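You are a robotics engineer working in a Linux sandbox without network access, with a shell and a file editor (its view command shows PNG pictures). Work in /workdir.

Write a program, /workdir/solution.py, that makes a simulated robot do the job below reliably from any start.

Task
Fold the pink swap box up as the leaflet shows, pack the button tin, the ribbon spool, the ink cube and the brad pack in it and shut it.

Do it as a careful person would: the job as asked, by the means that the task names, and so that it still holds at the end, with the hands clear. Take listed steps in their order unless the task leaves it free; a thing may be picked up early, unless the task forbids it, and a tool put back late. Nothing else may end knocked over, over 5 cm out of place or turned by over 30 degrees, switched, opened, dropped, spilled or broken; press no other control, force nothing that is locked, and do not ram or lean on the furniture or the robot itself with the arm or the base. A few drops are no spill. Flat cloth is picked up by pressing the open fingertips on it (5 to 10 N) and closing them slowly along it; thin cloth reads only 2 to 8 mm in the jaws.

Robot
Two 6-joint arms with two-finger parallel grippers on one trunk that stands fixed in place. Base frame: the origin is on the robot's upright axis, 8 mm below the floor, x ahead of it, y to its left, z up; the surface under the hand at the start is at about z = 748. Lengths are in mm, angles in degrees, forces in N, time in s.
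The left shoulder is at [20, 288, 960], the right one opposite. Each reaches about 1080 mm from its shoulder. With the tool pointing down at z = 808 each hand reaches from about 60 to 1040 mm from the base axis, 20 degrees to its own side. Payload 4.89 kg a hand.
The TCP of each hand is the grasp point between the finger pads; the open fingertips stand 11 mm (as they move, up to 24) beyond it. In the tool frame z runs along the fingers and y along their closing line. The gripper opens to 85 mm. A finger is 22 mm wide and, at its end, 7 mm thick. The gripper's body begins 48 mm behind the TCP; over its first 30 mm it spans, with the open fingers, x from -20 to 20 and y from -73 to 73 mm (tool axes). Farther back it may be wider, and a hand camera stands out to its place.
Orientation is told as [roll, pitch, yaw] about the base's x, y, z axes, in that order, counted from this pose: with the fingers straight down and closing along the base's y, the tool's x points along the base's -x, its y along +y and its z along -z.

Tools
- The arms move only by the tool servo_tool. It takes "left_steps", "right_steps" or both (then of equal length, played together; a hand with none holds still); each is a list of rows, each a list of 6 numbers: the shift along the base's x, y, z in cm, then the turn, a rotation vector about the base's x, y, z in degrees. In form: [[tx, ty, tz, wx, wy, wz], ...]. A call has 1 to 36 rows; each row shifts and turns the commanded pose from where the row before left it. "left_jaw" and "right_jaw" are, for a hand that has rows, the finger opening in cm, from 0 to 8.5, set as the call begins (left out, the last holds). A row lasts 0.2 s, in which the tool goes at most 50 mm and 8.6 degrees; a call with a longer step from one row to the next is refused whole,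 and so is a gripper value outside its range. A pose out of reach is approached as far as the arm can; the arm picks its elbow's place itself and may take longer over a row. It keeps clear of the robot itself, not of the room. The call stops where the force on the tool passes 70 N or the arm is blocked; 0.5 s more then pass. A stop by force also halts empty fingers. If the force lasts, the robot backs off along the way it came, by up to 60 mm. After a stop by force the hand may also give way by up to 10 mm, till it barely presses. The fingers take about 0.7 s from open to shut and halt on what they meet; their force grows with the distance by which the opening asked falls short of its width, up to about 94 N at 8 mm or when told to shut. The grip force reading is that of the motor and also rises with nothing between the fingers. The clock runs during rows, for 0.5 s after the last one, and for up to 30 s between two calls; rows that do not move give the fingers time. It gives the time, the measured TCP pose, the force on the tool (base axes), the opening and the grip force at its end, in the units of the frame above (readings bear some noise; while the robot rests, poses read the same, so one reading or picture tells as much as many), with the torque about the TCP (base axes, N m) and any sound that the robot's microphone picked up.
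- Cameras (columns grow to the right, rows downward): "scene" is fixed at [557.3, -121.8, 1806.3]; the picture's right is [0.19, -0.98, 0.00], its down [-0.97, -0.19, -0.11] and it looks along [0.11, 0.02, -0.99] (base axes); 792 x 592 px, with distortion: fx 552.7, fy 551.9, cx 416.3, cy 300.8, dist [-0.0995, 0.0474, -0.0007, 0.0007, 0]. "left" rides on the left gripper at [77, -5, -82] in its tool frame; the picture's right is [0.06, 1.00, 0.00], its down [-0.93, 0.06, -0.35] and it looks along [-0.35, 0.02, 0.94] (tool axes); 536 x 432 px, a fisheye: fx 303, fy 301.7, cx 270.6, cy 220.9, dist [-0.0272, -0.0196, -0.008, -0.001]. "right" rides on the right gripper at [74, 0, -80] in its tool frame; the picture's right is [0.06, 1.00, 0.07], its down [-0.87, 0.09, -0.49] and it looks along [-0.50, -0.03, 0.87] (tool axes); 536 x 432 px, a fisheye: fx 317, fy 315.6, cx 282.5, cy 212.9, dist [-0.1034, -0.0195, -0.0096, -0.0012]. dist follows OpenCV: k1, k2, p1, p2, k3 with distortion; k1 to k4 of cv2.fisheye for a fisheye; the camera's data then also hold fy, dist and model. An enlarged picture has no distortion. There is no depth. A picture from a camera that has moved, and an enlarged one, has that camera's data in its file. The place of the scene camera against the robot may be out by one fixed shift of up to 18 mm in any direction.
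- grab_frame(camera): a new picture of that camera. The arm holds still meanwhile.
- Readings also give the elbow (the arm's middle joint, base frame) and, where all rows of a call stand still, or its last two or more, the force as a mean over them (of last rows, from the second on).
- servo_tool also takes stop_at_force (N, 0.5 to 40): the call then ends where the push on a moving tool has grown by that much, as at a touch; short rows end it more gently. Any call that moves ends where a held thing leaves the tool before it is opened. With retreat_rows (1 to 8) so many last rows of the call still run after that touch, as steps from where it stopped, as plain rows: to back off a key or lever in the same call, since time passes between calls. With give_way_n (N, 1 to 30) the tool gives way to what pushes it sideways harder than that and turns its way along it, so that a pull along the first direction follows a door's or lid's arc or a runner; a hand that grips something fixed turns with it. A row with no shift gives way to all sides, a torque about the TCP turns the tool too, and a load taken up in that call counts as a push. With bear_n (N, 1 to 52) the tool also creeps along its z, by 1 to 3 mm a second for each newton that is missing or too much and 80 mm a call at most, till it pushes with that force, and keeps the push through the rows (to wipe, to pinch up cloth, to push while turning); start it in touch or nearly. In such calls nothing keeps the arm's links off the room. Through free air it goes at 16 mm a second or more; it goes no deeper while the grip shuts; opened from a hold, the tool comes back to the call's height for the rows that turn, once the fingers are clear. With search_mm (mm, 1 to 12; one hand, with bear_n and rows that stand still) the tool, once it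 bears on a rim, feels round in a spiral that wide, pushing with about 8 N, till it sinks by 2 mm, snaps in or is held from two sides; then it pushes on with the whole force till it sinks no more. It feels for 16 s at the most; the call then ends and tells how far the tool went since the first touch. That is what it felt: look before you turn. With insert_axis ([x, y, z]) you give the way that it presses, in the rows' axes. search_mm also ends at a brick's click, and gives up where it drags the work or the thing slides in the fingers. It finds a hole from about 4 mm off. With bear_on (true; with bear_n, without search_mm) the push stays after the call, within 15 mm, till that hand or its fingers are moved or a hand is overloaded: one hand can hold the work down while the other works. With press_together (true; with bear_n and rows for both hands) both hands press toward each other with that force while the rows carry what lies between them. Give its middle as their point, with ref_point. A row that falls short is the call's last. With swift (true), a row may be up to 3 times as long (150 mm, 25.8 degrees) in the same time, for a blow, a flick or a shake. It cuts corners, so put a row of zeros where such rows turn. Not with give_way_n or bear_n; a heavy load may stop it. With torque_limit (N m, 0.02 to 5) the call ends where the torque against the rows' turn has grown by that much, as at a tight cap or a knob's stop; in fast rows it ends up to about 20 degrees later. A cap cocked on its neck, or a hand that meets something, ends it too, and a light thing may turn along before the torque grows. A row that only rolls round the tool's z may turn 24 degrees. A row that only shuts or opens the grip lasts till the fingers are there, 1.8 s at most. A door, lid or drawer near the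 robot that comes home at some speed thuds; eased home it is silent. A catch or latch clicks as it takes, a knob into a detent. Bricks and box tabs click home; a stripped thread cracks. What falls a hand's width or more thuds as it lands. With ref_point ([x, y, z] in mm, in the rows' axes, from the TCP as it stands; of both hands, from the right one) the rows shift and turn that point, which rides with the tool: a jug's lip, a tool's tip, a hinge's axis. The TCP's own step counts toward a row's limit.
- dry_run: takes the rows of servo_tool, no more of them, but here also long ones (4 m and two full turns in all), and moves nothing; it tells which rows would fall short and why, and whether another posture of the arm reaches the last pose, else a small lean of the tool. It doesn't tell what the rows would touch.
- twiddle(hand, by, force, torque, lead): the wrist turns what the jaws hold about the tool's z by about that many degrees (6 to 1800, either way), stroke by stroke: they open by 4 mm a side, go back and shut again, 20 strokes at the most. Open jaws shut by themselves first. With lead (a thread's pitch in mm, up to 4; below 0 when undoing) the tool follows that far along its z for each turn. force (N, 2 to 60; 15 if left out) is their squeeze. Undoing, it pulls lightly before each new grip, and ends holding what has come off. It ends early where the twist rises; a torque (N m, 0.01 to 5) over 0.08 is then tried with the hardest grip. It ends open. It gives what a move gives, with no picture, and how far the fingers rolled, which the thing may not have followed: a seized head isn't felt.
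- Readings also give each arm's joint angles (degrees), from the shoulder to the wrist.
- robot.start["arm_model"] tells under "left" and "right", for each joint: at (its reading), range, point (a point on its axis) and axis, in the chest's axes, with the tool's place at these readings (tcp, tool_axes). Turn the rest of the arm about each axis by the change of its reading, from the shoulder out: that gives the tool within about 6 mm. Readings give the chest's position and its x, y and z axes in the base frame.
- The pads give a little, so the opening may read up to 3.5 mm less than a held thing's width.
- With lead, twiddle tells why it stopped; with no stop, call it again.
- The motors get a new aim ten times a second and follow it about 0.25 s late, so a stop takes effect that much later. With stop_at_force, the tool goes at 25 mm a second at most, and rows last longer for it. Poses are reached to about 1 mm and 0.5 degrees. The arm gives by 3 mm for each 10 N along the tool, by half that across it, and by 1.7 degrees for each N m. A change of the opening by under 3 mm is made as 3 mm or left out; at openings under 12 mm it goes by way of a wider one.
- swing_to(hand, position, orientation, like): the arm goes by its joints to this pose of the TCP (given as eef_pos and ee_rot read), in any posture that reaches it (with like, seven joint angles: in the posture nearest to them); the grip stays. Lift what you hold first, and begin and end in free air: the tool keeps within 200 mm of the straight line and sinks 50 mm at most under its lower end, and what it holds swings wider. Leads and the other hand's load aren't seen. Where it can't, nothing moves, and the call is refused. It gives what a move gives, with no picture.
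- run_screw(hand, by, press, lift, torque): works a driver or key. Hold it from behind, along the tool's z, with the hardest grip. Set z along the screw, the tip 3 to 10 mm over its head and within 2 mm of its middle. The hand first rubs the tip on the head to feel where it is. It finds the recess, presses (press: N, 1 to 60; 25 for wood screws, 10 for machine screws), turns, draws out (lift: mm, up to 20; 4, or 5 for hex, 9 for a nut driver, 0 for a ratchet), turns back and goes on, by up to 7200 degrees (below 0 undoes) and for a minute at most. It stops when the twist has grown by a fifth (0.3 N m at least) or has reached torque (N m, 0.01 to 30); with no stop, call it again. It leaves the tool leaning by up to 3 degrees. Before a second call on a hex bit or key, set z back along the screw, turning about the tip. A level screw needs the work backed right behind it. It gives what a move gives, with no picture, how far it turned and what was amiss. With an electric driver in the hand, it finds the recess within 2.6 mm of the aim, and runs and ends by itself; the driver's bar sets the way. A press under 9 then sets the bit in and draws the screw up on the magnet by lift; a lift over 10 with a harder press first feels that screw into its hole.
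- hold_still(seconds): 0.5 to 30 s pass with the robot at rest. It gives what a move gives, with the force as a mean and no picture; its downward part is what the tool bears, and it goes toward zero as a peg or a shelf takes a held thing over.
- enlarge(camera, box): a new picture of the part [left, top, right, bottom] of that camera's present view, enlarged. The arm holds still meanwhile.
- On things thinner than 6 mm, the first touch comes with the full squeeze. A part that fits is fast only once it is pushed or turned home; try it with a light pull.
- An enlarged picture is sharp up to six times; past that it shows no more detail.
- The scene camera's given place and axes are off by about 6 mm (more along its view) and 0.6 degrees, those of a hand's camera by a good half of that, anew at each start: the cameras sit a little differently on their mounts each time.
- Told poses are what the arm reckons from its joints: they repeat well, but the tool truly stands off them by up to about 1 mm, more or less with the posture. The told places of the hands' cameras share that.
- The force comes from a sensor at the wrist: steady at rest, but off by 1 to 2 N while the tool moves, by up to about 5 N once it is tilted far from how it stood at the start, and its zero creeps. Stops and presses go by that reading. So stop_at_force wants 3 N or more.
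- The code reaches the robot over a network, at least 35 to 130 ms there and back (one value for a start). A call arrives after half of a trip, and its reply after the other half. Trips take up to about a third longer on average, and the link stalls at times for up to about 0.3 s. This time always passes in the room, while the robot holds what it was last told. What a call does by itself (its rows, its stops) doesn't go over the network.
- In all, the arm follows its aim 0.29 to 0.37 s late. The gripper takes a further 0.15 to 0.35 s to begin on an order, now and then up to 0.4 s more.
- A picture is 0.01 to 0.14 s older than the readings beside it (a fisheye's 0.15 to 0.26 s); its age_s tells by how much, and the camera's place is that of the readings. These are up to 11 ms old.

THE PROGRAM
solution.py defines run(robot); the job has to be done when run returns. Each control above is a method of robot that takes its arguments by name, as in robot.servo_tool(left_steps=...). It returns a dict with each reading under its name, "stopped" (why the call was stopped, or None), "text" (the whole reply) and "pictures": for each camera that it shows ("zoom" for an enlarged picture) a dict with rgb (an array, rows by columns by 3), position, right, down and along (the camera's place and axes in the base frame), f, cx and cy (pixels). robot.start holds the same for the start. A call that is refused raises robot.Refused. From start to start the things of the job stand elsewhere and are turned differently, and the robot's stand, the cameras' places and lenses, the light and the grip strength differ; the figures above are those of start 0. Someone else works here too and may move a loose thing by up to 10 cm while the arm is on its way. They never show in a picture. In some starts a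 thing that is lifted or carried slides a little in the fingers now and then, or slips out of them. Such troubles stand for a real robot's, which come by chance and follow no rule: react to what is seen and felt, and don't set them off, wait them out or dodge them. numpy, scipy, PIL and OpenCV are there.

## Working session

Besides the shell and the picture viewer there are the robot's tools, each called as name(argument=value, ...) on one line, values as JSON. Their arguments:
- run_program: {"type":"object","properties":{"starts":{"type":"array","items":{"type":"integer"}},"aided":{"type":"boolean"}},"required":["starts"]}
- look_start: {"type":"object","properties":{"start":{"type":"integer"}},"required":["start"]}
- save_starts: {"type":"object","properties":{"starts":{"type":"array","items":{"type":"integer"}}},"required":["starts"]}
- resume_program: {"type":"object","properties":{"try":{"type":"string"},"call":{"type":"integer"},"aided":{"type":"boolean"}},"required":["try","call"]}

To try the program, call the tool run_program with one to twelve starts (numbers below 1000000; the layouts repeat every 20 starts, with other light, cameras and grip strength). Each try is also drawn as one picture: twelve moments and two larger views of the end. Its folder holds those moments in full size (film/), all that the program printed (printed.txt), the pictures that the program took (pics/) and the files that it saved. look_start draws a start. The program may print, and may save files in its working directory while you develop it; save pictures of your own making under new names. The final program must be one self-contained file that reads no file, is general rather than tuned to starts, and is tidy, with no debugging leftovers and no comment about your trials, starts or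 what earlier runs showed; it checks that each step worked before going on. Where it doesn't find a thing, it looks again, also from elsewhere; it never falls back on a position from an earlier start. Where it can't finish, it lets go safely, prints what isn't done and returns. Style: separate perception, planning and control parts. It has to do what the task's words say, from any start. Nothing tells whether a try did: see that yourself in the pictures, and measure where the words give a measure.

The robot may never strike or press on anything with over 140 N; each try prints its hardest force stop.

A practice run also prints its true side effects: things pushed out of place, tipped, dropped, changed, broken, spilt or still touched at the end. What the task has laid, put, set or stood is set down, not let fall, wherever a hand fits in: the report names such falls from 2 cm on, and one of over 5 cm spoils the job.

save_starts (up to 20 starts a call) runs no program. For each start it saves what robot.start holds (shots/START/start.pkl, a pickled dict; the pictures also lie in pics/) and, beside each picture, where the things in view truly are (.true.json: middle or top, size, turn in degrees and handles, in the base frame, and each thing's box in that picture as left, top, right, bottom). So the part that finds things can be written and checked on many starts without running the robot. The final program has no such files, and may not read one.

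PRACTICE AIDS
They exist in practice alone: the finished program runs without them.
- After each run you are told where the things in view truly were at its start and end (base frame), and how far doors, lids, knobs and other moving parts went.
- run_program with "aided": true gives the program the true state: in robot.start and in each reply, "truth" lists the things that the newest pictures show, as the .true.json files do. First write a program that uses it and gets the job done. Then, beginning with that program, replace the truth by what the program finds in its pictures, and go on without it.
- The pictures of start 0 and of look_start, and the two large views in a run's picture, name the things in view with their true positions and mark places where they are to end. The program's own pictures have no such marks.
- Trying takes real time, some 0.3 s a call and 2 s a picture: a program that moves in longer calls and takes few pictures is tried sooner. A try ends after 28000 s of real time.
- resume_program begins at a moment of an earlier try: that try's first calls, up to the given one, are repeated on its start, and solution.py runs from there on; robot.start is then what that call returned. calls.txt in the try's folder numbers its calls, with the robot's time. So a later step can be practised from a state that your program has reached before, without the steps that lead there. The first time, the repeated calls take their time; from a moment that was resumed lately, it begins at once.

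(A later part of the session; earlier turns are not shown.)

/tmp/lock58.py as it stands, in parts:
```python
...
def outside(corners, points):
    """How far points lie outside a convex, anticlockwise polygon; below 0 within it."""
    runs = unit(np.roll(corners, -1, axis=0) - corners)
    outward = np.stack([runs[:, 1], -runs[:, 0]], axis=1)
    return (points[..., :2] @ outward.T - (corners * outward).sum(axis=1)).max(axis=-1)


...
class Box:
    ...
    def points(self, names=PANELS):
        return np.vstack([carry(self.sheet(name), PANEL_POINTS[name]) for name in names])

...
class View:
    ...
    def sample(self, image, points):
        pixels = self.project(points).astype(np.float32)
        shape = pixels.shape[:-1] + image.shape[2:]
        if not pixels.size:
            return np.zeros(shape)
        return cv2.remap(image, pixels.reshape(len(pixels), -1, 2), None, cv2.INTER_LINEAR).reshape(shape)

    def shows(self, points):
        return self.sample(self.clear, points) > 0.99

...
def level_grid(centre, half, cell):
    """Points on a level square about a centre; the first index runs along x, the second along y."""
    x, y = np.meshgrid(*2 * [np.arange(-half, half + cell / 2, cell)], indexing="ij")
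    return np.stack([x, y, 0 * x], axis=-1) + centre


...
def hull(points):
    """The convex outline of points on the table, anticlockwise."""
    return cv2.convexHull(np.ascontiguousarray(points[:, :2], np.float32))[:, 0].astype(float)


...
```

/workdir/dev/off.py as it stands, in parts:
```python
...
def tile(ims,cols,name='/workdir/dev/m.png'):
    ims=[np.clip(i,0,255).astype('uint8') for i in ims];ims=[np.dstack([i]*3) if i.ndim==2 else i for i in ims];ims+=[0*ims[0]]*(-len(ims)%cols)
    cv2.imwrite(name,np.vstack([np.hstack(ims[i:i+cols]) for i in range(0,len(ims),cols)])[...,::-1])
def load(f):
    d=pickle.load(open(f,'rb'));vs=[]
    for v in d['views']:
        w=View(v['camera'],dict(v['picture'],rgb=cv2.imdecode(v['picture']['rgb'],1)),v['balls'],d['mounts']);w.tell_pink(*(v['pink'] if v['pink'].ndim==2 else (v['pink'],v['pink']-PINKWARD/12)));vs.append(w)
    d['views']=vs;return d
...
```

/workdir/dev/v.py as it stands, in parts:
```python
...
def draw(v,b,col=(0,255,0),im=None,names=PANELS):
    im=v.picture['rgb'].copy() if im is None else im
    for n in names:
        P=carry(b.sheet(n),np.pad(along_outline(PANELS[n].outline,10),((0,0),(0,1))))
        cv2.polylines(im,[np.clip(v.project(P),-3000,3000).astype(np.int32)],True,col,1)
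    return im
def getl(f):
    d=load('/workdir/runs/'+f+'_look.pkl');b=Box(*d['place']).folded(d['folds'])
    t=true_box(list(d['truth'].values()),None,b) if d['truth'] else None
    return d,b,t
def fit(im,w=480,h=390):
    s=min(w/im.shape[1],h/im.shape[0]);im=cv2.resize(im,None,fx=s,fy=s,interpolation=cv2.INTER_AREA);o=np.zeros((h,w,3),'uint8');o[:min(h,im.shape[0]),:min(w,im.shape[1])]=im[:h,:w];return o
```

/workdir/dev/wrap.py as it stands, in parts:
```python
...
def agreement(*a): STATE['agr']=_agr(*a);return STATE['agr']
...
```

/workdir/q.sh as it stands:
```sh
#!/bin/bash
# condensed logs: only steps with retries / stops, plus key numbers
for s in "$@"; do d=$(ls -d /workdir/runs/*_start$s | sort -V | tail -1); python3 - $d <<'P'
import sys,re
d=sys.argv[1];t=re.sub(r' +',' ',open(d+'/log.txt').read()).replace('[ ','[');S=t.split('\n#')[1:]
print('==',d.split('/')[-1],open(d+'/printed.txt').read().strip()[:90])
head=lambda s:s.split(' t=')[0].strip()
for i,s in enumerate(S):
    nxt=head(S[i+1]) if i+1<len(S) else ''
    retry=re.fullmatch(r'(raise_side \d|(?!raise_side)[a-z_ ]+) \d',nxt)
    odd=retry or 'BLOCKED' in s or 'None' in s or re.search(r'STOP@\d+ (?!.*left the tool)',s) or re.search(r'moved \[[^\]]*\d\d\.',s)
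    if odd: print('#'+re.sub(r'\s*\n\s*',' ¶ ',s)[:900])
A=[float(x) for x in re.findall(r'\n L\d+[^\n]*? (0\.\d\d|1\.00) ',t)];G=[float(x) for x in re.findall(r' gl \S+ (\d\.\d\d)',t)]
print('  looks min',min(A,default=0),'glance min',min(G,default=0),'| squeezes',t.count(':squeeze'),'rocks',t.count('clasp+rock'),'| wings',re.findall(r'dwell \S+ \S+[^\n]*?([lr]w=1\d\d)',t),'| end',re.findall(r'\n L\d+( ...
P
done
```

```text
truly, at the end (base frame, mm): pink swap box middle [528.0, -2.0, 741.0], turned -158.0 degrees; button tin middle [549.0, 30.0, 752.0], turned 24.0 degrees; pink swap box inside top [529.0, -4.0, 743.0], turned -158.0 degrees; ribbon spool middle [574.0, -29.0, 753.0], turned -18.0 degrees; ink cube middle [487.0, 13.0, 752.0], turned 22.0 degrees; brad pack middle [510.0, -51.0, 752.0], turned -69.0 degrees; pink swap box wall top middle [500.0, 71.0, 791.0], turned to 90.5 degrees (shut 90.0, open 0.0); pink swap box right back ear middle [499.0, -98.0, 766.0], turned to 89.5 degrees (shut 90.0, open 0.0); pink swap box front wall middle [498.0, 74.0, 766.0], turned to 89.4 degrees (shut 90.0, open 0.0); pink swap box inner wall middle [501.0, 67.0, 767.0], turned to 88.7 degrees (shut 90.0, open 0.0); pink swap box right lid wing middle [451.0, -38.0, 769.0], turned to 96.7 degrees (shut 90.0, open 0.0); pink swap box lid flap middle [503.0, 63.0, 765.0], turned to 85.2 degrees (shut 90.0, open 0.0); pink swap box right side middle [444.0, -36.0, 766.0], turned to 91.3 degrees (shut 90.0, open 0.0); pink swap box lid middle [531.0, -9.0, 788.0], turned to 94.5 degrees (shut 90.0, open 0.0); pink swap box back wall middle [559.0, -79.0, 766.0], turned to 87.6 degrees (shut 90.0, open 0.0); pink swap box left back ear middle [616.0, -52.0, 766.0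], turned to 89.5 degrees (shut 90.0, open 0.0)
truly, parts that move: pink swap box left side turns from 90 (shut) to 0 (open) degrees: 0 at the start, 0 to 159.3 on the way, 90 at the end; pink swap box back wall turns from 90 (shut) to 0 (open) degrees: -0 at the start, -0.7 to 90.5 on the way, 87.6 at the end; pink swap box left back ear turns from 90 (shut) to 0 (open) degrees: 0 at the start, -73.2 to 149.9 on the way, 89.5 at the end; pink swap box front wall turns from 90 (shut) to 0 (open) degrees: -0 at the start, -0 to 90.5 on the way, 89.4 at the end; pink swap box left front ear turns from 90 (shut) to 0 (open) degrees: -0 at the start, -73.3 to 147.2 on the way, 89.6 at the end; pink swap box wall top turns from 90 (shut) to 0 (open) degrees: -0 at the start, -0 to 98.6 on the way, 90.5 at the end; pink swap box right side turns from 90 (shut) to 0 (open) degrees: 0 at the start, 0 to 159.3 on the way, 91.3 at the end; pink swap box inner wall turns from 90 (shut) to 0 (open) degrees: -0 at the start, -0 to 114.8 on the way, 88.7 at the end
  return _methods._mean(a, axis=axis, dtype=dtype,
  ret = ret.dtype.type(ret / rcount)
  ret = um.true_divide(
The box is folded, packed and shut.

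start 52: the program ran to its end; ended at 681 s after 383 calls; force stops 0; side effects: none; picture: runs/071_start52/film.png
truly, at the start (base frame, mm): pink swap box middle [610.0, -37.0, 743.0], turned -87.0 degrees; button tin middle [682.0, -399.0, 756.0], turned -26.0 degrees; pink swap box inside top [612.0, -37.0, 744.0], turned -87.0 degrees; ribbon spool middle [803.0, -363.0, 757.0], turned 121.0 degrees; ink cube middle [704.0, -343.0, 757.0], turned -49.0 degrees; brad pack middle [735.0, -432.0, 756.0], turned -123.0 degrees; pink swap box left side middle [604.0, 80.0, 743.0], turned to 0.0 degrees (shut 90.0, open 0.0); pink swap box back wall middle [717.0, -31.0, 743.0], turned to -0.0 degrees (shut 90.0, open 0.0); pink swap box left back ear middle [710.0, 86.0, 743.0], turned to 0.0 degrees (shut 90.0, open 0.0); pink swap box front wall middle [504.0, -43.0, 743.0], turned to -0.0 degrees (shut 90.0, open 0.0); pink swap box left front ear middle [496.0, 73.0, 743.0], turned to -0.0 degrees (shut 90.0, open 0.0); pink swap box right side middle [617.0, -153.0, 743.0], turned to 0.0 degrees (shut 90.0, open 0.0); pink swap box lid middle [818.0, -25.0, 743.0], turned to 0.0 degrees (shut 90.0, open 0.0); pink swap box left lid wing middle [815.0, 82.0, 743.0], turned to 0.0 degrees (shut 90.0, open 0.0); pink swap box wall top middle [475.0, -44.0, 743.0], turned to -0.0 degrees (shut 90.0, open 0.0); pink swap box right back ear middle [723.0, -147.0, 743.0], turned to 0.0 degrees (shut 90.0, open 0.0)
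truly, at the end (base frame, mm): pink swap box middle [596.0, -112.0, 743.0], turned 154.0 degrees; button tin middle [635.0, -102.0, 753.0], turned -25.0 degrees; pink swap box inside top [596.0, -114.0, 744.0], turned 154.0 degrees; ribbon spool middle [607.0, -160.0, 755.0], turned 124.0 degrees; ink cube middle [576.0, -77.0, 754.0], turned -26.0 degrees; brad pack middle [547.0, -132.0, 753.0], turned -116.0 degrees; pink swap box right back ear middle [505.0, -155.0, 767.0], turned to 89.5 degrees (shut 90.0, open 0.0); pink swap box back wall middle [560.0, -186.0, 768.0], turned to 87.7 degrees (shut 90.0, open 0.0); pink swap box wall top middle [631.0, -42.0, 793.0], turned to 93.6 degrees (shut 90.0, open 0.0); pink swap box right side middle [515.0, -72.0, 768.0], turned to 91.3 degrees (shut 90.0, open 0.0); pink swap box right lid wing middle [519.0, -79.0, 771.0], turned to 99.3 degrees (shut 90.0, open 0.0); pink swap box lid middle [593.0, -118.0, 790.0], turned to 94.5 degrees (shut 90.0, open 0.0); pink swap box front wall middle [633.0, -39.0, 768.0], turned to 89.5 degrees (shut 90.0, open 0.0); pink swap box left back ear middle [618.0, -210.0, 768.0], turned to 89.5 degrees (shut 90.0, open 0.0); pink swap box inner wall middle [629.0, -45.0, 768.0], turned to 85.6 degrees (shut 90.0, open 0.0); pink swap box lid flap middle [627.0, -49.0, 766.0], turned to 85.2 degrees (shut 90.0, open 0.0)
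truly, parts that move: pink swap box left side turns from 90 (shut) to 0 (open) degrees: 0 at the start, 0 to 158.9 on the way, 90.5 at the end; pink swap box back wall turns from 90 (shut) to 0 (open) degrees: -0 at the start, -0.1 to 90.5 on the way, 87.7 at the end; pink swap box left back ear turns from 90 (shut) to 0 (open) degrees: 0 at the start, -72.1 to 148 on the way, 89.5 at the end; pink swap box front wall turns from 90 (shut) to 0 (open) degrees: -0 at the start, -0 to 90.5 on the way, 89.5 at the end; pink swap box left front ear turns from 90 (shut) to 0 (open) degrees: -0 at the start, -72.2 to 149.4 on the way, 89.6 at the end; pink swap box right side turns from 90 (shut) to 0 (open) degrees: 0 at the start, 0 to 159 on the way, 91.3 at the end; pink swap box lid turns from 90 (shut) to 0 (open) degrees: 0 at the start, 0 to 94.5 on the way, 94.5 at the end; pink swap box left lid wing turns from 90 (shut) to 0 (open) degrees: 0 at the start, 0 to 166 on the way, 96.7 at the end
The box is folded, packed and shut.

start 53: the program ran to its end; ended at 725 s after 407 calls; force stops 0; side effects: none; picture: runs/071_start53/film.png
truly, at the start (base frame, mm): pink swap box middle [486.0, 154.0, 751.0], turned -81.0 degrees; button tin middle [634.0, -194.0, 765.0], turned 137.0 degrees; pink swap box inside top [488.0, 154.0, 753.0], turned -81.0 degrees; ribbon spool middle [616.0, -89.0, 766.0], turned 23.0 degrees; ink cube middle [666.0, -134.0, 765.0], turned 141.0 degrees; brad pack middle [576.0, -155.0, 765.0], turned -14.0 degrees; pink swap box left back ear middle [573.0, 285.0, 751.0], turned to 0.0 degrees (shut 90.0, open 0.0); pink swap box back wall middle [592.0, 170.0, 751.0], turned to -0.0 degrees (shut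 90.0, open 0.0); pink swap box left side middle [468.0, 269.0, 751.0], turned to 0.0 degrees (shut 90.0, open 0.0); pink swap box left lid wing middle [679.0, 292.0, 751.0], turned to 0.0 degrees (shut 90.0, open 0.0); pink swap box lid middle [692.0, 186.0, 751.0], turned to 0.0 degrees (shut 90.0, open 0.0); supplies board middle [628.0, -142.0, 753.0], turned 38.0 degrees; pink swap box right back ear middle [609.0, 55.0, 751.0], turned to 0.0 degrees (shut 90.0, open 0.0); pink swap box left front ear middle [362.0, 252.0, 751.0], turned to -0.0 degrees (shut 90.0, open 0.0); pink swap box right lid wing middle [712.0, 82.0, 751.0], turned to 0.0 degrees (shut 90.0, open 0.0); pink swap box lid flap middle [788.0, 201.0, 751.0], turned to 0.0 degrees (shut 90.0, open 0.0)
truly, at the end (base frame, mm): pink swap box middle [505.0, 133.0, 751.0], turned 100.0 degrees; button tin middle [535.0, 108.0, 762.0], turned 146.0 degrees; pink swap box inside top [504.0, 133.0, 753.0], turned 100.0 degrees; ribbon spool middle [471.0, 96.0, 763.0], turned 33.0 degrees; ink cube middle [521.0, 171.0, 762.0], turned 99.0 degrees; brad pack middle [460.0, 161.0, 762.0], turned 9.0 degrees; pink swap box left back ear middle [439.0, 58.0, 776.0], turned to 89.5 degrees (shut 90.0, open 0.0); pink swap box right back ear middle [417.0, 183.0, 776.0], turned to 89.5 degrees (shut 90.0, open 0.0); pink swap box left lid wing middle [515.0, 49.0, 779.0], turned to 98.2 degrees (shut 90.0, open 0.0); pink swap box right lid wing middle [487.0, 216.0, 779.0], turned to 97.8 degrees (shut 90.0, open 0.0); pink swap box left side middle [521.0, 43.0, 776.0], turned to 90.2 degrees (shut 90.0, open 0.0); pink swap box right side middle [490.0, 224.0, 776.0], turned to 90.0 degrees (shut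 90.0, open 0.0); pink swap box lid middle [498.0, 132.0, 798.0], turned to 94.6 degrees (shut 90.0, open 0.0); pink swap box back wall middle [424.0, 120.0, 776.0], turned to 87.7 degrees (shut 90.0, open 0.0); pink swap box wall top middle [583.0, 146.0, 801.0], turned to 90.5 degrees (shut 90.0, open 0.0); pink swap box lid flap middle [575.0, 145.0, 774.0], turned to 85.1 degrees (shut 90.0, open 0.0)
truly, parts that move: pink swap box left back ear turns from 90 (shut) to 0 (open) degrees: 0 at the start, -71 to 150.6 on the way, 89.5 at the end; pink swap box back wall turns from 90 (shut) to 0 (open) degrees: -0 at the start, -0.6 to 90.5 on the way, 87.7 at the end; pink swap box left side turns from 90 (shut) to 0 (open) degrees: 0 at the start, 0 to 158.5 on the way, 90.2 at the end; pink swap box left lid wing turns from 90 (shut) to 0 (open) degrees: 0 at the start, 0 to 168.2 on the way, 98.2 at the end; pink swap box lid turns from 90 (shut) to 0 (open) degrees: 0 at the start, 0 to 94.6 on the way, 94.6 at the end; pink swap box right back ear turns from 90 (shut) to 0 (open) degrees: 0 at the start, -71.2 to 150.8 on the way, 89.5 at the end; pink swap box left front ear turns from 90 (shut) to 0 (open) degrees: -0 at the start, -71.1 to 153.8 on the way, 89.6 at the end; pink swap box right lid wing turns from 90 (shut) to 0 (open) degrees: 0 at the start, 0 to 167.5 on the way, 97.8 at the end
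The box is folded, packed and shut.

start 54: the program ran to its end; ended at 700 s after 407 calls; force stops 0; side effects: none; picture: runs/071_start54/film.png
truly, at the start (base frame, mm): pink swap box middle [503.0, -179.0, 750.0], turned -55.0 degrees; button tin middle [374.0, -430.0, 765.0], turned 73.0 degrees; pink swap box inside top [505.0, -178.0, 752.0], turned -55.0 degrees; ribbon spool middle [415.0, -574.0, 765.0], turned -76.0 degrees; ink cube middle [342.0, -563.0, 765.0], turned 160.0 degrees; brad pack middle [440.0, -466.0, 764.0], turned 127.0 degrees; pink swap box left back ear middle [525.0, -23.0, 750.0], turned to 0.0 degrees (shut 90.0, open 0.0); pink swap box back wall middle [591.0, -118.0, 750.0], turned to -0.0 degrees (shut 90.0, open 0.0); pink swap box left lid wing middle [617.0, 28.0, 750.0], turned to 0.0 degrees (shut 90.0, open 0.0); supplies board middle [405.0, -509.0, 752.0], turned -108.0 degrees; pink swap box lid middle [675.0, -61.0, 750.0], turned to 0.0 degrees (shut 90.0, open 0.0); pink swap box left side middle [437.0, -83.0, 750.0], turned to 0.0 degrees (shut 90.0, open 0.0); pink swap box right back ear middle [657.0, -215.0, 750.0], turned to 0.0 degrees (shut 90.0, open 0.0); pink swap box right lid wing middle [738.0, -147.0, 750.0], turned to 0.0 degrees (shut 90.0, open 0.0); pink swap box lid flap middle [755.0, -6.0, 750.0], turned to 0.0 degrees (shut 90.0, open 0.0); pink swap box right side middle [570.0, -275.0, 750.0], turned to 0.0 degrees (shut 90.0, open 0.0)
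truly, at the end (base frame, mm): pink swap box middle [547.0, -136.0, 750.0], turned -12.0 degrees; button tin middle [514.0, -157.0, 762.0], turned 31.0 degrees; pink swap box inside top [547.0, -135.0, 752.0], turned -12.0 degrees; ribbon spool middle [526.0, -91.0, 762.0], turned -89.0 degrees; ink cube middle [577.0, -167.0, 762.0], turned 76.0 degrees; brad pack middle [591.0, -109.0, 761.0], turned 78.0 degrees; pink swap box wall top middle [530.0, -213.0, 800.0], turned to 89.5 degrees (shut 90.0, open 0.0); pink swap box left back ear middle [502.0, -46.0, 775.0], turned to 89.5 degrees (shut 90.0, open 0.0); pink swap box left front ear middle [469.0, -200.0, 775.0], turned to 89.6 degrees (shut 90.0, open 0.0); pink swap box front wall middle [530.0, -216.0, 776.0], turned to 89.4 degrees (shut 90.0, open 0.0); pink swap box inner wall middle [531.0, -209.0, 776.0], turned to 89.7 degrees (shut 90.0, open 0.0); pink swap box back wall middle [565.0, -56.0, 776.0], turned to 87.7 degrees (shut 90.0, open 0.0); pink swap box lid flap middle [532.0, -205.0, 774.0], turned to 85.1 degrees (shut 90.0, open 0.0); pink swap box left lid wing middle [465.0, -114.0, 778.0], turned to 97.0 degrees (shut 90.0, open 0.0); pink swap box left side middle [458.0, -117.0, 776.0], turned to 89.9 degrees (shut 90.0, open 0.0); pink swap box lid middle [549.0, -130.0, 797.0], turned to 94.6 degrees (shut 90.0, open 0.0)
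truly, parts that move: pink swap box left back ear turns from 90 (shut) to 0 (open) degrees: 0 at the start, -70.8 to 149.5 on the way, 89.5 at the end; pink swap box back wall turns from 90 (shut) to 0 (open) degrees: -0 at the start, -0.8 to 90.5 on the way, 87.7 at the end; pink swap box left lid wing turns from 90 (shut) to 0 (open) degrees: 0 at the start, 0 to 168.3 on the way, 97 at the end; pink swap box lid turns from 90 (shut) to 0 (open) degrees: 0 at the start, 0 to 94.6 on the way, 94.6 at the end; pink swap box left side turns from 90 (shut) to 0 (open) degrees: 0 at the start, 0 to 158.5 on the way, 89.9 at the end; pink swap box right back ear turns from 90 (shut) to 0 (open) degrees: 0 at the start, -72.8 to 149.9 on the way, 89.5 at the end; pink swap box right lid wing turns from 90 (shut) to 0 (open) degrees: 0 at the start, 0 to 162.3 on the way, 93.8 at the end; pink swap box lid flap turns from 90 (shut) to 0 (open) degrees: 0 at the start, -1.4 to 116.2 on the way, 85.1 at the end
The box is folded, packed and shut.

start 55: the program ran to its end; ended at 752 s after 425 calls; force stops 0; side effects: none; picture: runs/071_start55/film.png
truly, at the start (base frame, mm): pink swap box middle [671.0, 24.0, 739.0], turned 20.0 degrees; button tin middle [696.0, -286.0, 753.0], turned 78.0 degrees; pink swap box inside top [670.0, 26.0, 740.0], turned 20.0 degrees; ribbon spool middle [559.0, -368.0, 753.0], turned 149.0 degrees; ink cube middle [594.0, -254.0, 753.0], turned -5.0 degrees; brad pack middle [645.0, -361.0, 752.0], turned -37.0 degrees; pink swap box left side middle [561.0, -15.0, 739.0], turned to 0.0 degrees (shut 90.0, open 0.0); supplies board middle [628.0, -326.0, 740.0], turned 166.0 degrees; pink swap box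 left back ear middle [526.0, 85.0, 739.0], turned to 0.0 degrees (shut 90.0, open 0.0); pink swap box left front ear middle [597.0, -116.0, 739.0], turned to -0.0 degrees (shut 90.0, open 0.0); pink swap box back wall middle [635.0, 125.0, 739.0], turned to -0.0 degrees (shut 90.0, open 0.0); pink swap box front wall middle [707.0, -77.0, 739.0], turned to -0.0 degrees (shut 90.0, open 0.0); pink swap box wall top middle [716.0, -103.0, 739.0], turned to -0.0 degrees (shut 90.0, open 0.0); pink swap box left lid wing middle [500.0, 188.0, 739.0], turned to 0.0 degrees (shut 90.0, open 0.0); pink swap box inner wall middle [726.0, -130.0, 739.0], turned to -0.0 degrees (shut 90.0, open 0.0); pink swap box lid middle [601.0, 220.0, 739.0], turned to 0.0 degrees (shut 90.0, open 0.0)
truly, at the end (base frame, mm): pink swap box middle [676.0, 28.0, 739.0], turned -27.0 degrees; button tin middle [637.0, 18.0, 750.0], turned 75.0 degrees; pink swap box inside top [677.0, 29.0, 740.0], turned -27.0 degrees; ribbon spool middle [665.0, 76.0, 750.0], turned 152.0 degrees; ink cube middle [693.0, -13.0, 750.0], turned -27.0 degrees; brad pack middle [723.0, 47.0, 749.0], turned -117.0 degrees; pink swap box wall top middle [640.0, -42.0, 789.0], turned to 90.1 degrees (shut 90.0, open 0.0); pink swap box left lid wing middle [602.0, 70.0, 766.0], turned to 95.7 degrees (shut 90.0, open 0.0); pink swap box left side middle [595.0, 69.0, 764.0], turned to 91.4 degrees (shut 90.0, open 0.0); pink swap box left front ear middle [585.0, -14.0, 763.0], turned to 89.6 degrees (shut 90.0, open 0.0); pink swap box front wall middle [639.0, -45.0, 764.0], turned to 89.4 degrees (shut 90.0, open 0.0); pink swap box left back ear middle [656.0, 126.0, 763.0], turned to 89.5 degrees (shut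 90.0, open 0.0); pink swap box inner wall middle [642.0, -39.0, 764.0], turned to 89.1 degrees (shut 90.0, open 0.0); pink swap box lid flap middle [644.0, -35.0, 762.0], turned to 85.4 degrees (shut 90.0, open 0.0); pink swap box lid middle [679.0, 34.0, 786.0], turned to 94.4 degrees (shut 90.0, open 0.0); pink swap box back wall middle [713.0, 101.0, 764.0], turned to 87.9 degrees (shut 90.0, open 0.0)
truly, parts that move: pink swap box left side turns from 90 (shut) to 0 (open) degrees: 0 at the start, 0 to 159.6 on the way, 91.4 at the end; pink swap box left back ear turns from 90 (shut) to 0 (open) degrees: 0 at the start, -74.2 to 150.7 on the way, 89.5 at the end; pink swap box left front ear turns from 90 (shut) to 0 (open) degrees: -0 at the start, -74.2 to 151 on the way, 89.6 at the end; pink swap box back wall turns from 90 (shut) to 0 (open) degrees: -0 at the start, -0.5 to 90.5 on the way, 87.9 at the end; pink swap box front wall turns from 90 (shut) to 0 (open) degrees: -0 at the start, -0 to 90.5 on the way, 89.4 at the end; pink swap box wall top turns from 90 (shut) to 0 (open) degrees: -0 at the start, -0 to 97.8 on the way, 90.1 at the end; pink swap box left lid wing turns from 90 (shut) to 0 (open) degrees: 0 at the start, 0 to 165.2 on the way, 95.7 at the end; pink swap box inner wall turns from 90 (shut) to 0 (open) degrees: -0 at the start, -0 to 110.1 on the way, 89.1 at the end
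The box is folded, packed and shut.
```

```bash
cd /workdir; cp solution.py /tmp/dev071.py; ./q.sh 26 41 42 43 50 51 52 53 54 55 | cut -c1-700
```

```text
== 071_start26 The box is folded, packed and shut.
  looks min 0.69 glance min 0.67 | squeezes 1 rocks 1 | wings ['lw=169', 'rw=168'] | end  0.85 bw=86 l=94 f=64(-21)
== 071_start41 Stopped: the box is not to be seen. Not done: find the box; raise one side; raise the othe
# get_ready t=0 c0 I1 bra [0.6 7.1 -1.6] I2 ink None I3 ink None I4 rib None I5 rib None I6 but None I7 but [-447.3 650.7] I8 ink None I9 ink [0.4 3.3 0. ] I10 rib None I11 rib None I12 rib None I13 rib [-0.3 -10.8] ¶ L14 err [3.1 5.2 3.1 -0. ] 0.54 ¶ press l 17N ¶ L15 None None None ¶ L16 None None None ¶ L17 None None None ¶ real 48.06313681602478 ¶ 
  looks min 0.54 glance min 0 | squeezes 0 rocks 0 | wings [] | end  None None None
== 071_start42 The box is folded, packed and shut.
  looks min 0.82 glance min 0.79 | squeezes 1 rocks 1 | wings ['lw=168', 'rw=169'] | end  0.87 bw=86 l=94 f=65(-20)
== 071_start43 The box is folded, packed and shut.
# get_ready t=0 c0 I1 bra None I2 ink None I3 rib [-1.3 -7.5] I4 but None I5 but None I6 bra [-0.6 -6.9 0.2] I7 ink None I8 ink None I9 but None I10 but None I11 ink [2.6 -7.6 1.8] I12 but [-2.1 -5.3] ¶ L13 err [-1.2 -4.5 -0.7 -0.2] 0.82 ¶ press l 14N ¶ L14 err [-0.4 -4.5 -0.6 -0.2] 0.71 ¶ room [0. -30.] room [0. -30.]
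# raise_side 0 t=27 c19 room [0. -30.] gl 1.5 0.92 press r 27N feel 0.0mm 3.7N feel -2.0mm 6.0N dwell 1N 28N l: [0 0 0] ¶ L15 0.96 ¶ 
  looks min 0.71 glance min 0.67 | squeezes 1 rocks 1 | wings ['lw=169', 'rw=162'] | end  0.86 bw=86 l=94 f=66(-19)
== 071_start50 The box is folded, packed and shut.
  looks min 0.77 glance min 0.62 | squeezes 1 rocks 1 | wings ['lw=169', 'rw=164'] | end  0.91 wt=90(-4) iw=90(+5) bw=86 l=94 f=64(-21)
# get_ready t=0 c0 I1 bra None I2 ink None I3 rib None I4 but None I5 bra None I6 ink None I7 rib None I8 but None I9 bra [4. 0.1 0.5] I10 ink [3.8 1.4 1.1] I11 rib [2.9 2.3] I12 but [2.6 4.6] ¶ L13 err [-0. 3.1 2.6 -0. ] 0.87 ¶ press l 18N ¶ L14 err [0.4 3.3 -0.3 0. ] 0.81 ¶ 
  looks min 0.81 glance min 0.77 | squeezes 1 rocks 1 | wings ['lw=164', 'rw=166'] | end  0.86 bw=85 l=95 f=62(-23)
== 071_start52 The box is folded, packed and shut.
# pack button tin t=512 c270 I24 but [-2.8 0.1] lower False 0.9mm g47.2/0N g46.1/35N ¶ STOP@278 stopped in row 4 (right hand): the held thing left the tool; the commanded pose is now the measured one [] ¶ gl 1.2 0.84 g44.5/0N BLOCKED the thing slipped out of the fingers ¶ L25 err [2. -0.3 0.6 -0. ] 0.90 wt=90(-4) ¶ 
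  looks min 0.73 glance min 0.72 | squeezes 1 rocks 1 | wings ['lw=166', 'rw=170', 'rw=100'] | end  0.73 wt=90(-4) iw=90(+4) bw=89 l=88(-6)
== 071_start53 The box is folded, packed and shut.
# raise_front t=263 c138 room [45. -30.] gl 1.4 0.83 l: [0 0 0] ¶ L15 0.93 ls=90 ¶ gl 0.4 0.90 press l 28N feel 0.0mm 4.3N feel 0.0mm 6.8N dwell 26N 2N iw=12 wt=92 fw=70 r: [0 0 -1] ¶ L16 moved [5. -0. -0.] 0.88 fw=35 wt=68(+18) iw=13(+9) rs=90 ¶ 
# pack ink cube t=611 c330 I30 ink [3.1 2.9 0.3] lower True 8.5mm BLOCKED the fingers met something on their way down to the ink cube ¶ L31 0.88 ¶ 
  looks min 0.66 glance min 0.7 | squeezes 1 rocks 1 | wings ['lw=168', 'rw=168'] | end  0.80 bw=88 l=90(-5)
== 071_start54 The box is folded, packed and shut.
# pack ink cube t=561 c308 I29 ink [3.4 0.4 -0.6] lower False 1.2mm g36.3/0N g33.3/0N g30.4/0N g26.4/0N BLOCKED the fingers closed on nothing ¶ L30 0.94 ¶ 
# pack ink cube 1 t=581 c323 I31 ink None I32 ink [2.7 -1.2 0.6] I33 ink [2.3 -1.9 -0.3] lower False -0.3mm g36.0/0N g35.6/22N gl 0.7 0.85 g35.6/21N lower True 12.4mm r:leave [1 1 0] I34 ink [0.7 -1.5 -0. ]
# pack brad pack t=605 c341 I35 bra [0.9 -2.3 -0.1] lower False 0.4mm g35.3/0N g33.3/3N g32.7/21N ¶ STOP@350 stopped in row 5 (right hand): the held thing left the tool; the commanded pose is now the measured one [] ¶ gl 0.3 0.89 g28.7/0N BLOCKED the thing slipped out of the fingers ¶ L36 0.94 ¶ 
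# pack brad pack 1 t=628 c359 I37 bra None I38 bra [1.8 -0.5 0. ] I39 bra [-1.1 0.8 0.3] lower False -0.0mm g36.0/0N g33.3/1N g32.7/26N gl 1.2 0.91 g32.7/26N lower True 12.4mm r:leave [0 1 0] I40 bra [2.8 1.6 -0.5]
  looks min 0.69 glance min 0.68 | squeezes 1 rocks 1 | wings ['lw=168', 'rw=162'] | end  0.88 bw=85 l=94 f=59(-26)
== 071_start55 The box is folded, packed and shut.
# pack button tin t=509 c252 I23 but [-3.2 1.9] lower False -0.2mm g47.2/0N g45.6/51N ¶ STOP@260 stopped in row 3 (right hand): the held thing left the tool; the commanded pose is now the measured one [] ¶ gl 1.4 0.77 g44.4/0N BLOCKED the thing slipped out of the fingers ¶ L24 0.91 ¶ 
# pack button tin 1 t=531 c269 I25 but [-1.2 0.9] I26 but [-3.2 0.9] lower False 0.5mm g47.2/0N g46.0/52N ¶ STOP@279 stopped in row 2 (right hand): the held thing left the tool; the commanded pose is now the measured one [] ¶ gl 1.5 0.76 g44.8/0N BLOCKED the thing slipped out of the fingers ¶ L27 0.90 ¶ 
# pack button tin 2 t=556 c288 I28 but [-0.2 1.9] I29 but [-2.2 1.9] lower False -0.1mm g48.0/0N g46.0/52N ¶ STOP@298 stopped in row 3 (right hand): the held thing left the tool; the commanded pose is now the measured one [] ¶ gl 1.2 0.75 g44.4/0N BLOCKED the thing slipped out of the fingers ¶ L30 0.91 ¶ 
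# pack button tin 3 t=581 c307 I31 but [-1.2 1.9] I32 but [-3.2 1.9] lower False 0.7mm g47.2/0N g46.0/36N ¶ STOP@317 stopped in row 3 (right hand): the held thing left the tool; the commanded pose is now the measured one [] ¶ gl 1.3 0.79 g44.4/0N BLOCKED the thing slipped out of the fingers ¶ L33 0.91 ¶ 
  looks min 0.85 glance min 0.75 | squeezes 1 rocks 1 | wings ['lw=165', 'rw=166'] | end  0.87 bw=87 l=92 f=66(-19)
```

```bash
cd /workdir && cat src/20_see.py src/21_seebox.py; cat dev/v.py
```

```text
# ======================================================================================
# Perception: pictures
# ======================================================================================

PINKWARD = np.array([3.0, 1.7], np.float32)


class View:
    """One picture, with the camera's place and the parts of the arms that may hide things."""

    def __init__(self, camera, picture, balls, mounts):
        self.camera, self.picture, self.balls, self.mounts = camera, picture, balls, mounts
        self.rgb = cv2.GaussianBlur(picture["rgb"].astype(np.float32), (0, 0), 0.7)
        self.told = np.eye(4)
        self.told[:3] = np.column_stack([picture[key] for key in ("right", "down", "along", "position")])
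        self.clear = self.unmasked()
        self.chroma, self.pink, self.pinkness = chroma(self.rgb), None, None

    @property
    def pose(self):
        """The told pose, put right by what has been found out about this camera's mount."""
        error = self.mounts[self.camera].reshape(2, 3)
        move, spin = error @ self.told[:3, :3] if self.camera == "scene" else error
        return self.told @ shift(*move) @ turn(spin)

    def project(self, points):
        x, y, z = np.moveaxis(carry(inverse(self.pose), points), -1, 0)
        lens, spread = self.picture, np.maximum(np.hypot(x, y), 1e-9)
        k = np.zeros(5) if lens.get("dist") is None else lens["dist"]
        angle = np.arctan2(spread, z)
        if lens.get("model") == "fisheye":
            scale = np.where(angle < 1.1, angle * np.polyval([*k[3::-1], 1], angle ** 2), 9) / spread
            u, v = x * scale, y * scale
        else:
            x, y = (np.tan(np.minimum(angle, 1.2)) / spread * part for part in (x, y))
            square = x * x + y * y
            scale = np.polyval([k[4], k[1], k[0], 1], np.minimum(square, 1.3))
            u = x * scale + 2 * k[2] * x * y + k[3] * (square + 2 * x * x)
            v = y * scale + 2 * k[3] * x * y + k[2] * (square + 2 * y * y)
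        return np.stack([lens["f"] * u + lens["cx"], (lens.get("fy") or lens["f"]) * v + lens["cy"]], axis=-1)

    def unmasked(self):
        """1 where the picture shows the room, 0 where it shows the robot or the lens's dark rim."""
        clear = np.ones(self.rgb.shape[:2], np.float32)
        ring = np.arange(0, 360, 15)[:, None]
        if self.picture.get("model") == "fisheye":
            rim = self.project(carry(self.pose, sin(54) * (cos(ring) * X + sin(ring) * Y) + cos(54) * Z))
            clear = cv2.fillPoly(0 * clear, [rim.astype(np.int32)], 1.0)
        eye = self.pose[:3, 3]
        for centre, radius in zip(*self.balls):
            sight = unit(centre - eye)
            if np.linalg.norm(centre - eye) > 2 * radius and sight @ self.pose[:3, 2] > 0.3:
                side = unit(np.cross(sight, self.pose[:3, 0]))
                rim = self.project(centre + (radius + 3) * (cos(ring) * side + sin(ring) * np.cross(sight, side)))
                cv2.fillPoly(clear, [np.clip(rim, -5000, 5000).astype(np.int32)], 0.0)
        return clear

    def sample(self, image, points):
        pixels = self.project(points).astype(np.float32)
        shape = pixels.shape[:-1] + image.shape[2:]
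        if not pixels.size:
            return np.zeros(shape)
        return cv2.remap(image, pixels.reshape(len(pixels), -1, 2), None, cv2.INTER_LINEAR).reshape(shape)

    def shows(self, points):
        return self.sample(self.clear, points) > 0.99

    def tell_pink(self, pink, table):
        """Scale the colours from 0, for grey and for the table, to 1 for the card."""
        tint, contrast = self.chroma - pink, pink - table
        pinkness = 1 + np.minimum(tint @ PINKWARD, tint @ contrast / max(contrast @ contrast, 0.15 ** 2))
        self.pink, self.pinkness = pink, np.clip(pinkness, 0, 1).astype(np.float32)

    def cast(self, points, height):
        """Where the lines of sight through the points meet a level plane."""
        eye = self.pose[:3, 3]
        return eye + (points - eye) * (height - eye[2]) / np.minimum(points[..., 2:] - eye[2], -20)


def level_grid(centre, half, cell):
    """Points on a level square about a centre; the first index runs along x, the second along y."""
    x, y = np.meshgrid(*2 * [np.arange(-half, half + cell / 2, cell)], indexing="ij")
    return np.stack([x, y, 0 * x], axis=-1) + centre


def chroma(rgb):
    """Redness and blueness, which hardly change with the brightness."""
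    logs = np.log(rgb + 6)
    return np.stack([logs[..., 0] - logs[..., 1], logs[..., 2] - logs[..., 1]], axis=-1)


def blur(image, cells):
    return cv2.GaussianBlur(image.astype(np.float32), (0, 0), cells)


def correlate(image, kernel):
    return cv2.filter2D(image.astype(np.float32), -1, kernel.astype(np.float32),
                        borderType=cv2.BORDER_CONSTANT)


def peak(image):
    return np.unravel_index(image.argmax(), image.shape)


# ======================================================================================
# Perception: the box
# ======================================================================================
# The card's faces are pink and its cut edges grey, so the model is fitted to the lines
# along which pink ends.

SURE = 0.55
Rim = namedtuple("Rim", "flat outward cut")
Marks = namedtuple("Marks", "panel flat place across along")


def panel_rim(name, stride=8.0):
    corners = np.pad(PANELS[name].outline, ((0, 0), (0, 1)))
    flat, outward = [], []
    for start, end in zip(corners, np.roll(corners, -1, axis=0)):
        count = int(np.linalg.norm(end - start) / stride)
        flat += [start + (end - start) * (k + 0.5) / count for k in range(count)]
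        outward += [np.cross(unit(end - start), Z)] * count
    flat, outward = np.array(flat), np.array(outward)
    joined = [other for other in PANELS if other == PANELS[name].parent or name == PANELS[other].parent]
    crease = np.any([on_panel(other, flat + outward) for other in joined], axis=0)
    return Rim(flat + outward * crease[:, None], outward, ~crease)


RIMS = {name: panel_rim(name) for name in PANELS}


def family(names):
    """The panels and all that hang on them."""
    children = [name for name in PANELS if PANELS[name].parent in names and name not in names]
    return family([*names, *children]) if children else list(names)


def first_hit(sheets, eye, points):
    """How far behind each point its line of sight first meets card; infinite if it meets none."""
    depth = np.full(len(points), np.inf)
    for name, sheet in sheets.items():
        start, ends = carry(inverse(sheet), eye), carry(inverse(sheet), points)
        part = start[2] / (start[2] - ends[:, 2] + 1e-9)
        hit = on_panel(name, start + part[:, None] * (ends - start)) & (part > 0)
        depth = np.where(hit, np.minimum(depth, part), depth)
    return (depth - 1) * np.linalg.norm(points - eye, axis=1)


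def rim_marks(sheets, eye):
    """Marks round the faces that a camera sees, and how wide the cut edge beside each looks."""
    parts = []
    for name, sheet in sheets.items():
        rim = RIMS[name]
        flat = rim.flat + Z * CARD / 2 * np.sign((eye - sheet[:3, 3]) @ sheet[:3, 2])
        place, outward = carry(sheet, flat), rim.outward @ sheet[:3, :3].T
        sight, along = unit(place - eye), np.cross(sheet[:3, 2], outward)
        across = unit(np.cross(along, sight))
        face = (across * outward).sum(axis=1, keepdims=True)
        edge = -CARD * rim.cut * (sight * outward).sum(axis=1)
        columns = np.full(len(flat), list(PANELS).index(name)), flat, place, across * np.sign(face), along, edge
        parts.append([column[np.abs(face[:, 0]) > 0.1] for column in columns])
    *columns, edge = map(np.concatenate, zip(*parts))
    return Marks(*columns), edge


def visible_marks(box, view, names):
    """The marks of these panels which nothing hides and beyond which no pink follows."""
    sheets, eye = {name: box.sheet(name) for name in PANELS}, view.pose[:3, 3]
    marks, edge = rim_marks({name: sheets[name] for name in names}, eye)
    inner, outer = marks.place - 2.5 * marks.across, marks.place + 4 * marks.across
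    within, beyond = first_hit(sheets, eye, np.vstack([inner, outer])).reshape(2, -1)
    keep = (within > -8) & (np.isinf(beyond) | (beyond > 0) & (edge > 1.5))
    keep &= view.shows(inner) & view.shows(outer)
    return Marks(*(column[keep] for column in marks))


def edge_offsets(view, marks, reach):
    """How far from each mark the pink ends, and how plainly."""
    offsets = np.arange(-reach - 2, reach + 2.1, 0.5)
    probes = (marks.place[:, None, None] + offsets[:, None] * marks.across[:, None, None]
              + np.array([-3, -1, 1, 3])[:, None, None] * marks.along[:, None, None])
    profile = view.sample(view.pinkness, probes).mean(axis=1)
    fall = -8 * ndimage.gaussian_filter1d(profile, 2.0, order=1, mode="nearest")
    best = (fall * np.exp(-0.5 * (offsets / reach) ** 2))[:, 1:-1].argmax(axis=1)
    before, top, after = (fall[np.arange(len(best)), best + k] for k in range(3))
    fraction = np.clip(0.5 * (after - before) / np.maximum(2 * top - before - after, 1e-6), -2, 2)
    return offsets[best + 1] + 0.5 * fraction, top


class BoxFit:
    """Fits the box's place and folds, and on request the cameras' mounts, to some views."""

    def __init__(self, box, views, folds=(), names=PANELS, height=0.05, mounts=()):
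        self.box, self.views, self.names = box.moved(), views, names
        self.folds, self.cameras = list(folds), list(mounts)
        loose = {"scene": [8.0, 8.0, 10.0, 0.6, 0.6, 0.6]}
        self.slack = np.hstack([[50, 50, height, 20], [15] * len(folds)]
                               + [loose.get(camera, [3.5] * 3 + [0.35] * 3) for camera in self.cameras])
        known = [box.place, [box.folds[name] for name in folds]]
        self.values = np.hstack(known + [views[0].mounts[camera] for camera in self.cameras])
        self.prior = np.hstack(known + [np.zeros(6)] * len(self.cameras))

    def apply(self, values):
        self.box.place, folds, mounts = np.split(values, [4, 4 + len(self.folds)])
        self.box.folds.update(zip(self.folds, folds))
        self.views[0].mounts.update(zip(self.cameras, mounts.reshape(-1, 6)))

    def misses(self, values, matches):
        self.apply(values)
        sheets = np.array([self.box.sheet(name) for name in PANELS])
        misses = []
        for view, marks, target, normal in matches:
            sheet = sheets[marks.panel]
            place = np.einsum("kij,kj->ki", sheet[:, :3, :3], marks.flat) + sheet[:, :3, 3]
            misses.append(((view.project(place) - target) * normal).sum(axis=1))
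        return np.concatenate(misses)

    def step(self, reach):
        matches, plain = [], []
        for view in self.views:
            marks = visible_marks(self.box, view, self.names)
            offset, fall = edge_offsets(view, marks, reach)
            pixel = view.project(marks.place)
            normal = view.project(marks.place + marks.across) - pixel
            matches.append((view, marks, pixel + offset[:, None] * normal,
                            normal / (normal ** 2).sum(axis=1, keepdims=True)))
            plain.append(np.clip(4 * fall - 0.5, 0, 1))
        miss = self.misses(self.values, matches)
        slopes = np.array([self.misses(self.values + nudge, matches) - miss
                           for nudge in 0.01 * np.eye(len(self.values))]) / 0.01
        weighted = slopes * np.concatenate(plain) / (1 + (3 * miss / reach) ** 2) / 4
        self.values = self.values - np.linalg.solve(
            weighted @ slopes.T + np.diag(self.slack ** -2.0),
            weighted @ miss + (self.values - self.prior) / self.slack ** 2)
        self.apply(self.values)

    def run(self, reaches=(8, 5, 3, 3)):
        for reach in reaches:
            self.step(reach)
        return self.box


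def agreement(box, views, names=PANELS):
    """The share of these panels' rims at which the pictures show the pink to end."""
    found = [edge_offsets(view, visible_marks(box, view, names), 4) for view in views]
    offset, fall = map(np.concatenate, zip(*found))
    return ((np.abs(offset) < 2.5) & (fall > 0.15)).sum() / (len(fall) + 3)


def rim_scores(sheets, view, probe):
    """For each shape that some panels may take, how plainly the pink ends at their rims."""
    scores = 0.0
    for name, sheet in sheets.items():
        axes, normal = sheet[:, :3, :3].transpose(0, 2, 1), sheet[:, None, :3, 2]
        middle, outward = RIMS[name].flat @ axes + sheet[:, None, :3, 3], RIMS[name].outward @ axes
        sight = middle - view.pose[:3, 3]
        side = -np.sign((sight * normal).sum(axis=-1, keepdims=True))
        across = side * unit(np.cross(sight, np.cross(normal, outward)))
        place = middle + side * normal * CARD / 2
        inner, outer = place - (probe + 0.5) * across, place + probe * across
        fall = view.sample(view.pinkness, inner) - view.sample(view.pinkness, outer)
        scores += (fall * view.shows(place)).sum(axis=1)
    return scores


def cover_scores(box, sheets, view, shrink=4):
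    """For each shape that some panels may take, the area of pink less other colours that they add."""
    def outlines(name, sheet):
        rim = np.pad(along_outline(PANELS[name].outline, 60.0), ((0, 0), (0, 1)))
        pixels = view.project(rim @ sheet[:, :3, :3].transpose(0, 2, 1) + sheet[:, None, :3, 3])
        return np.rint(np.clip(pixels, -4000, 4000) / shrink).astype(np.int32)

    def filled(polygons):
        mask = np.zeros(gain.shape, np.float32)
        for polygon in polygons:
            cv2.fillPoly(mask, [polygon], 1.0)
        return mask

    gain = ((2 * view.pinkness - 1) * view.clear)[::shrink, ::shrink]
    gain = gain * (1 - filled(outlines(name, box.sheet(name)[None])[0] for name in PANELS if name not in sheets))
    cell = shrink * np.linalg.norm(view.pose[:3, 3] - box.place[:3]) / view.picture["f"]
    shapes = zip(*(outlines(name, sheet) for name, sheet in sheets.items()))
    return cell ** 2 * np.array([np.vdot(gain, filled(polygons)) for polygons in shapes])


def scan_folds(box, views, ranges):
    """Try out all the given fold angles and keep those which agree best with the pictures.

    Where these tell little, the angles that the model has already are preferred.
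    """
    names = family(ranges)
    extent = max(sum(PANELS[name].length for name in names if name not in WINGS + EARS), 50)
    probe = max(1.5, extent * np.radians(max(angles.step for angles in ranges.values())) / 2)
    shapes = [box.folded(dict(zip(ranges, angles))) for angles in itertools.product(*ranges.values())]
    sheets = {name: np.array([shape.sheet(name) for shape in shapes]) for name in names}
    scores = sum(rim_scores(sheets, view, probe) + cover_scores(box, sheets, view) / 100 for view in views)
    surprise = np.array([max(abs(shape.folds[name] - box.folds[name]) for name in ranges) for shape in shapes])
    return shapes[(scores + 3 * np.exp(-(surprise / 12) ** 2)).argmax()]


def lid_fold(box, views):
    """The fold of a nearly shut lid: that at which all views agree best on where its label is."""
    label = level_grid(PANEL_POINTS["lid"].mean(axis=0) - CARD / 2 * Z, 64, 1.5)

    def likeness(fold):
        points = carry(box.folded({"lid": fold}).sheet("lid"), label)
        prints = [(view.sample(view.pinkness, points) - 0.5) * view.shows(points) for view in views]
        return sum(np.vdot(*pair) for pair in itertools.combinations(prints, 2))

    return max(range(60, 102), key=likeness)


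def search_box(box, views, half, yaws, cell=4.0):
    """Find the box in its present shape anywhere within half of its place."""
    grid = level_grid(box.place[:3], half + 340, cell)
    fields = []
    for view in views:
        slope = np.array(np.gradient(blur(view.sample(view.chroma @ PINKWARD, grid), 1.5)))
        slope *= ndimage.binary_erosion(view.shows(grid), iterations=3) / np.hypot(np.hypot(*slope), 0.1)
        fields.append(-blur(np.gradient(slope[0], axis=0) + np.gradient(slope[1], axis=1), 1.0))
    best = -np.inf, box
    for yaw in yaws:
        shape, score = box.moved(yaw=yaw), 0.0
        for view, field in zip(views, fields):
            shadow = np.zeros((181, 181), np.float32)
            for name, panel in PANELS.items():
                corners = view.cast(carry(shape.sheet(name), np.pad(panel.outline, ((0, 0), (0, 1)))), box.place[2])
                cv2.fillPoly(shadow, [np.rint((corners - box.place[:3])[:, 1::-1] / cell + 90).astype(np.int32)], 1.0)
            score = score + correlate(field, shadow)
        if score.max() > best[0]:
            best = score.max(), shape.moved(*(grid[peak(score)] - box.place[:3])[:2])
    return best[1]


def track_box(box, views, scans=(), settled=()):
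    """Bring the model up to date; None if the box is lost.

    The scans give the folds that may have changed much; the settled ones cannot have changed.
    """
    loose = family([name for ranges in scans for name in ranges])
    firm = [name for name in PANELS if name not in loose]
    bent = [name for name in firm if abs(box.folds.get(name, 0)) > 10 and name not in settled]
    found = BoxFit(box, views, bent, firm).run((10, 6, 3))
    if agreement(found, views, firm) < SURE:
        found = BoxFit(search_box(box, views, 140, range(-60, 61, 4)), views, bent, firm).run((10, 6, 3))
        if agreement(found, views, firm) < SURE:
            return None
    for ranges in scans:
        found = scan_folds(found, views, ranges)
    return BoxFit(found, views, bent + [name for name in loose if name not in settled]).run()


exec(open('/workdir/dev/off.py').read())
def draw(v,b,col=(0,255,0),im=None,names=PANELS):
    im=v.picture['rgb'].copy() if im is None else im
    for n in names:
        P=carry(b.sheet(n),np.pad(along_outline(PANELS[n].outline,10),((0,0),(0,1))))
        cv2.polylines(im,[np.clip(v.project(P),-3000,3000).astype(np.int32)],True,col,1)
    return im
def getl(f):
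    d=load('/workdir/runs/'+f+'_look.pkl');b=Box(*d['place']).folded(d['folds'])
    t=true_box(list(d['truth'].values()),None,b) if d['truth'] else None
    return d,b,t
def fit(im,w=480,h=390):
    s=min(w/im.shape[1],h/im.shape[0]);im=cv2.resize(im,None,fx=s,fy=s,interpolation=cv2.INTER_AREA);o=np.zeros((h,w,3),'uint8');o[:min(h,im.shape[0]),:min(w,im.shape[1])]=im[:h,:w];return o
```

```bash
cd /workdir && ls runs/071_start41 | tr '\n' ' '; python3 - <<'E'
exec(open('dev/v.py').read())
ims=[]
d,b,t=getl('071_start41/015')
for v in d['views']: ims.append(fit(draw(v,t),420,320))
for v in d['views']: ims.append(fit(np.dstack([255*v.pinkness]*3).astype('uint8'),420,320))
tile(ims,3)
raw=pickle.load(open('runs/071_start41/015_look.pkl','rb'))
np.set_printoptions(precision=2)
card,grid=t.points(),level_grid(t.place[:3],400,15).reshape(-1,3);table=grid[np.abs(outside(hull(card),grid)-30)<20]
for v,r in zip(d['views'],raw['views']):
    print(v.camera,r['pink'].tolist(),[np.median(v.sample(v.chroma,p)[v.shows(p)],axis=0) for p in (card,table)],[np.median(v.sample(v.rgb,p)[v.shows(p)],axis=0) for p in (card,table)],agreement(t,[v]))
E
```

```text
001_item.pkl 002_item.pkl 003_item.pkl 004_item.pkl 005_item.pkl 006_item.pkl 007_item.pkl 008_item.pkl 009_item.pkl 010_item.pkl 011_item.pkl 012_item.pkl 013_item.pkl 014_look.pkl 015_look.pkl 016_look.pkl 017_look.pkl calls.txt film film.png log.txt pics printed.txt solution.py state_0.pkl scene [[0.28141701221466064, 0.14397501945495605], [0.1270442008972168, -0.08768754452466965]] [array([0.29, 0.15], dtype=float32), array([ 0.13, -0.09], dtype=float32)] [array([161.1 , 120.05, 139.16], dtype=float32), array([152.5 , 134.17, 122.01], dtype=float32)] 0.62
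left [[0.3766263723373413, 0.09532544761896133], [0.2368185967206955, -0.13796918094158173]] [array([0.36, 0.09], dtype=float32), array([ 0.2 , -0.15], dtype=float32)] [array([152.92, 105.51, 116.15], dtype=float32), array([138.7 , 110.8 ,  94.15], dtype=float32)] 0.19
right [[0.4634470045566559, 0.038069892674684525], [0.3138729929924011, -0.19784443080425262]] [array([0.43, 0.05], dtype=float32), array([ 0.27, -0.18], dtype=float32)] [array([190.57, 124.  , 129.37], dtype=float32), array([175.5 , 133.07, 109.1 ], dtype=float32)] 0.04597701149425287
```

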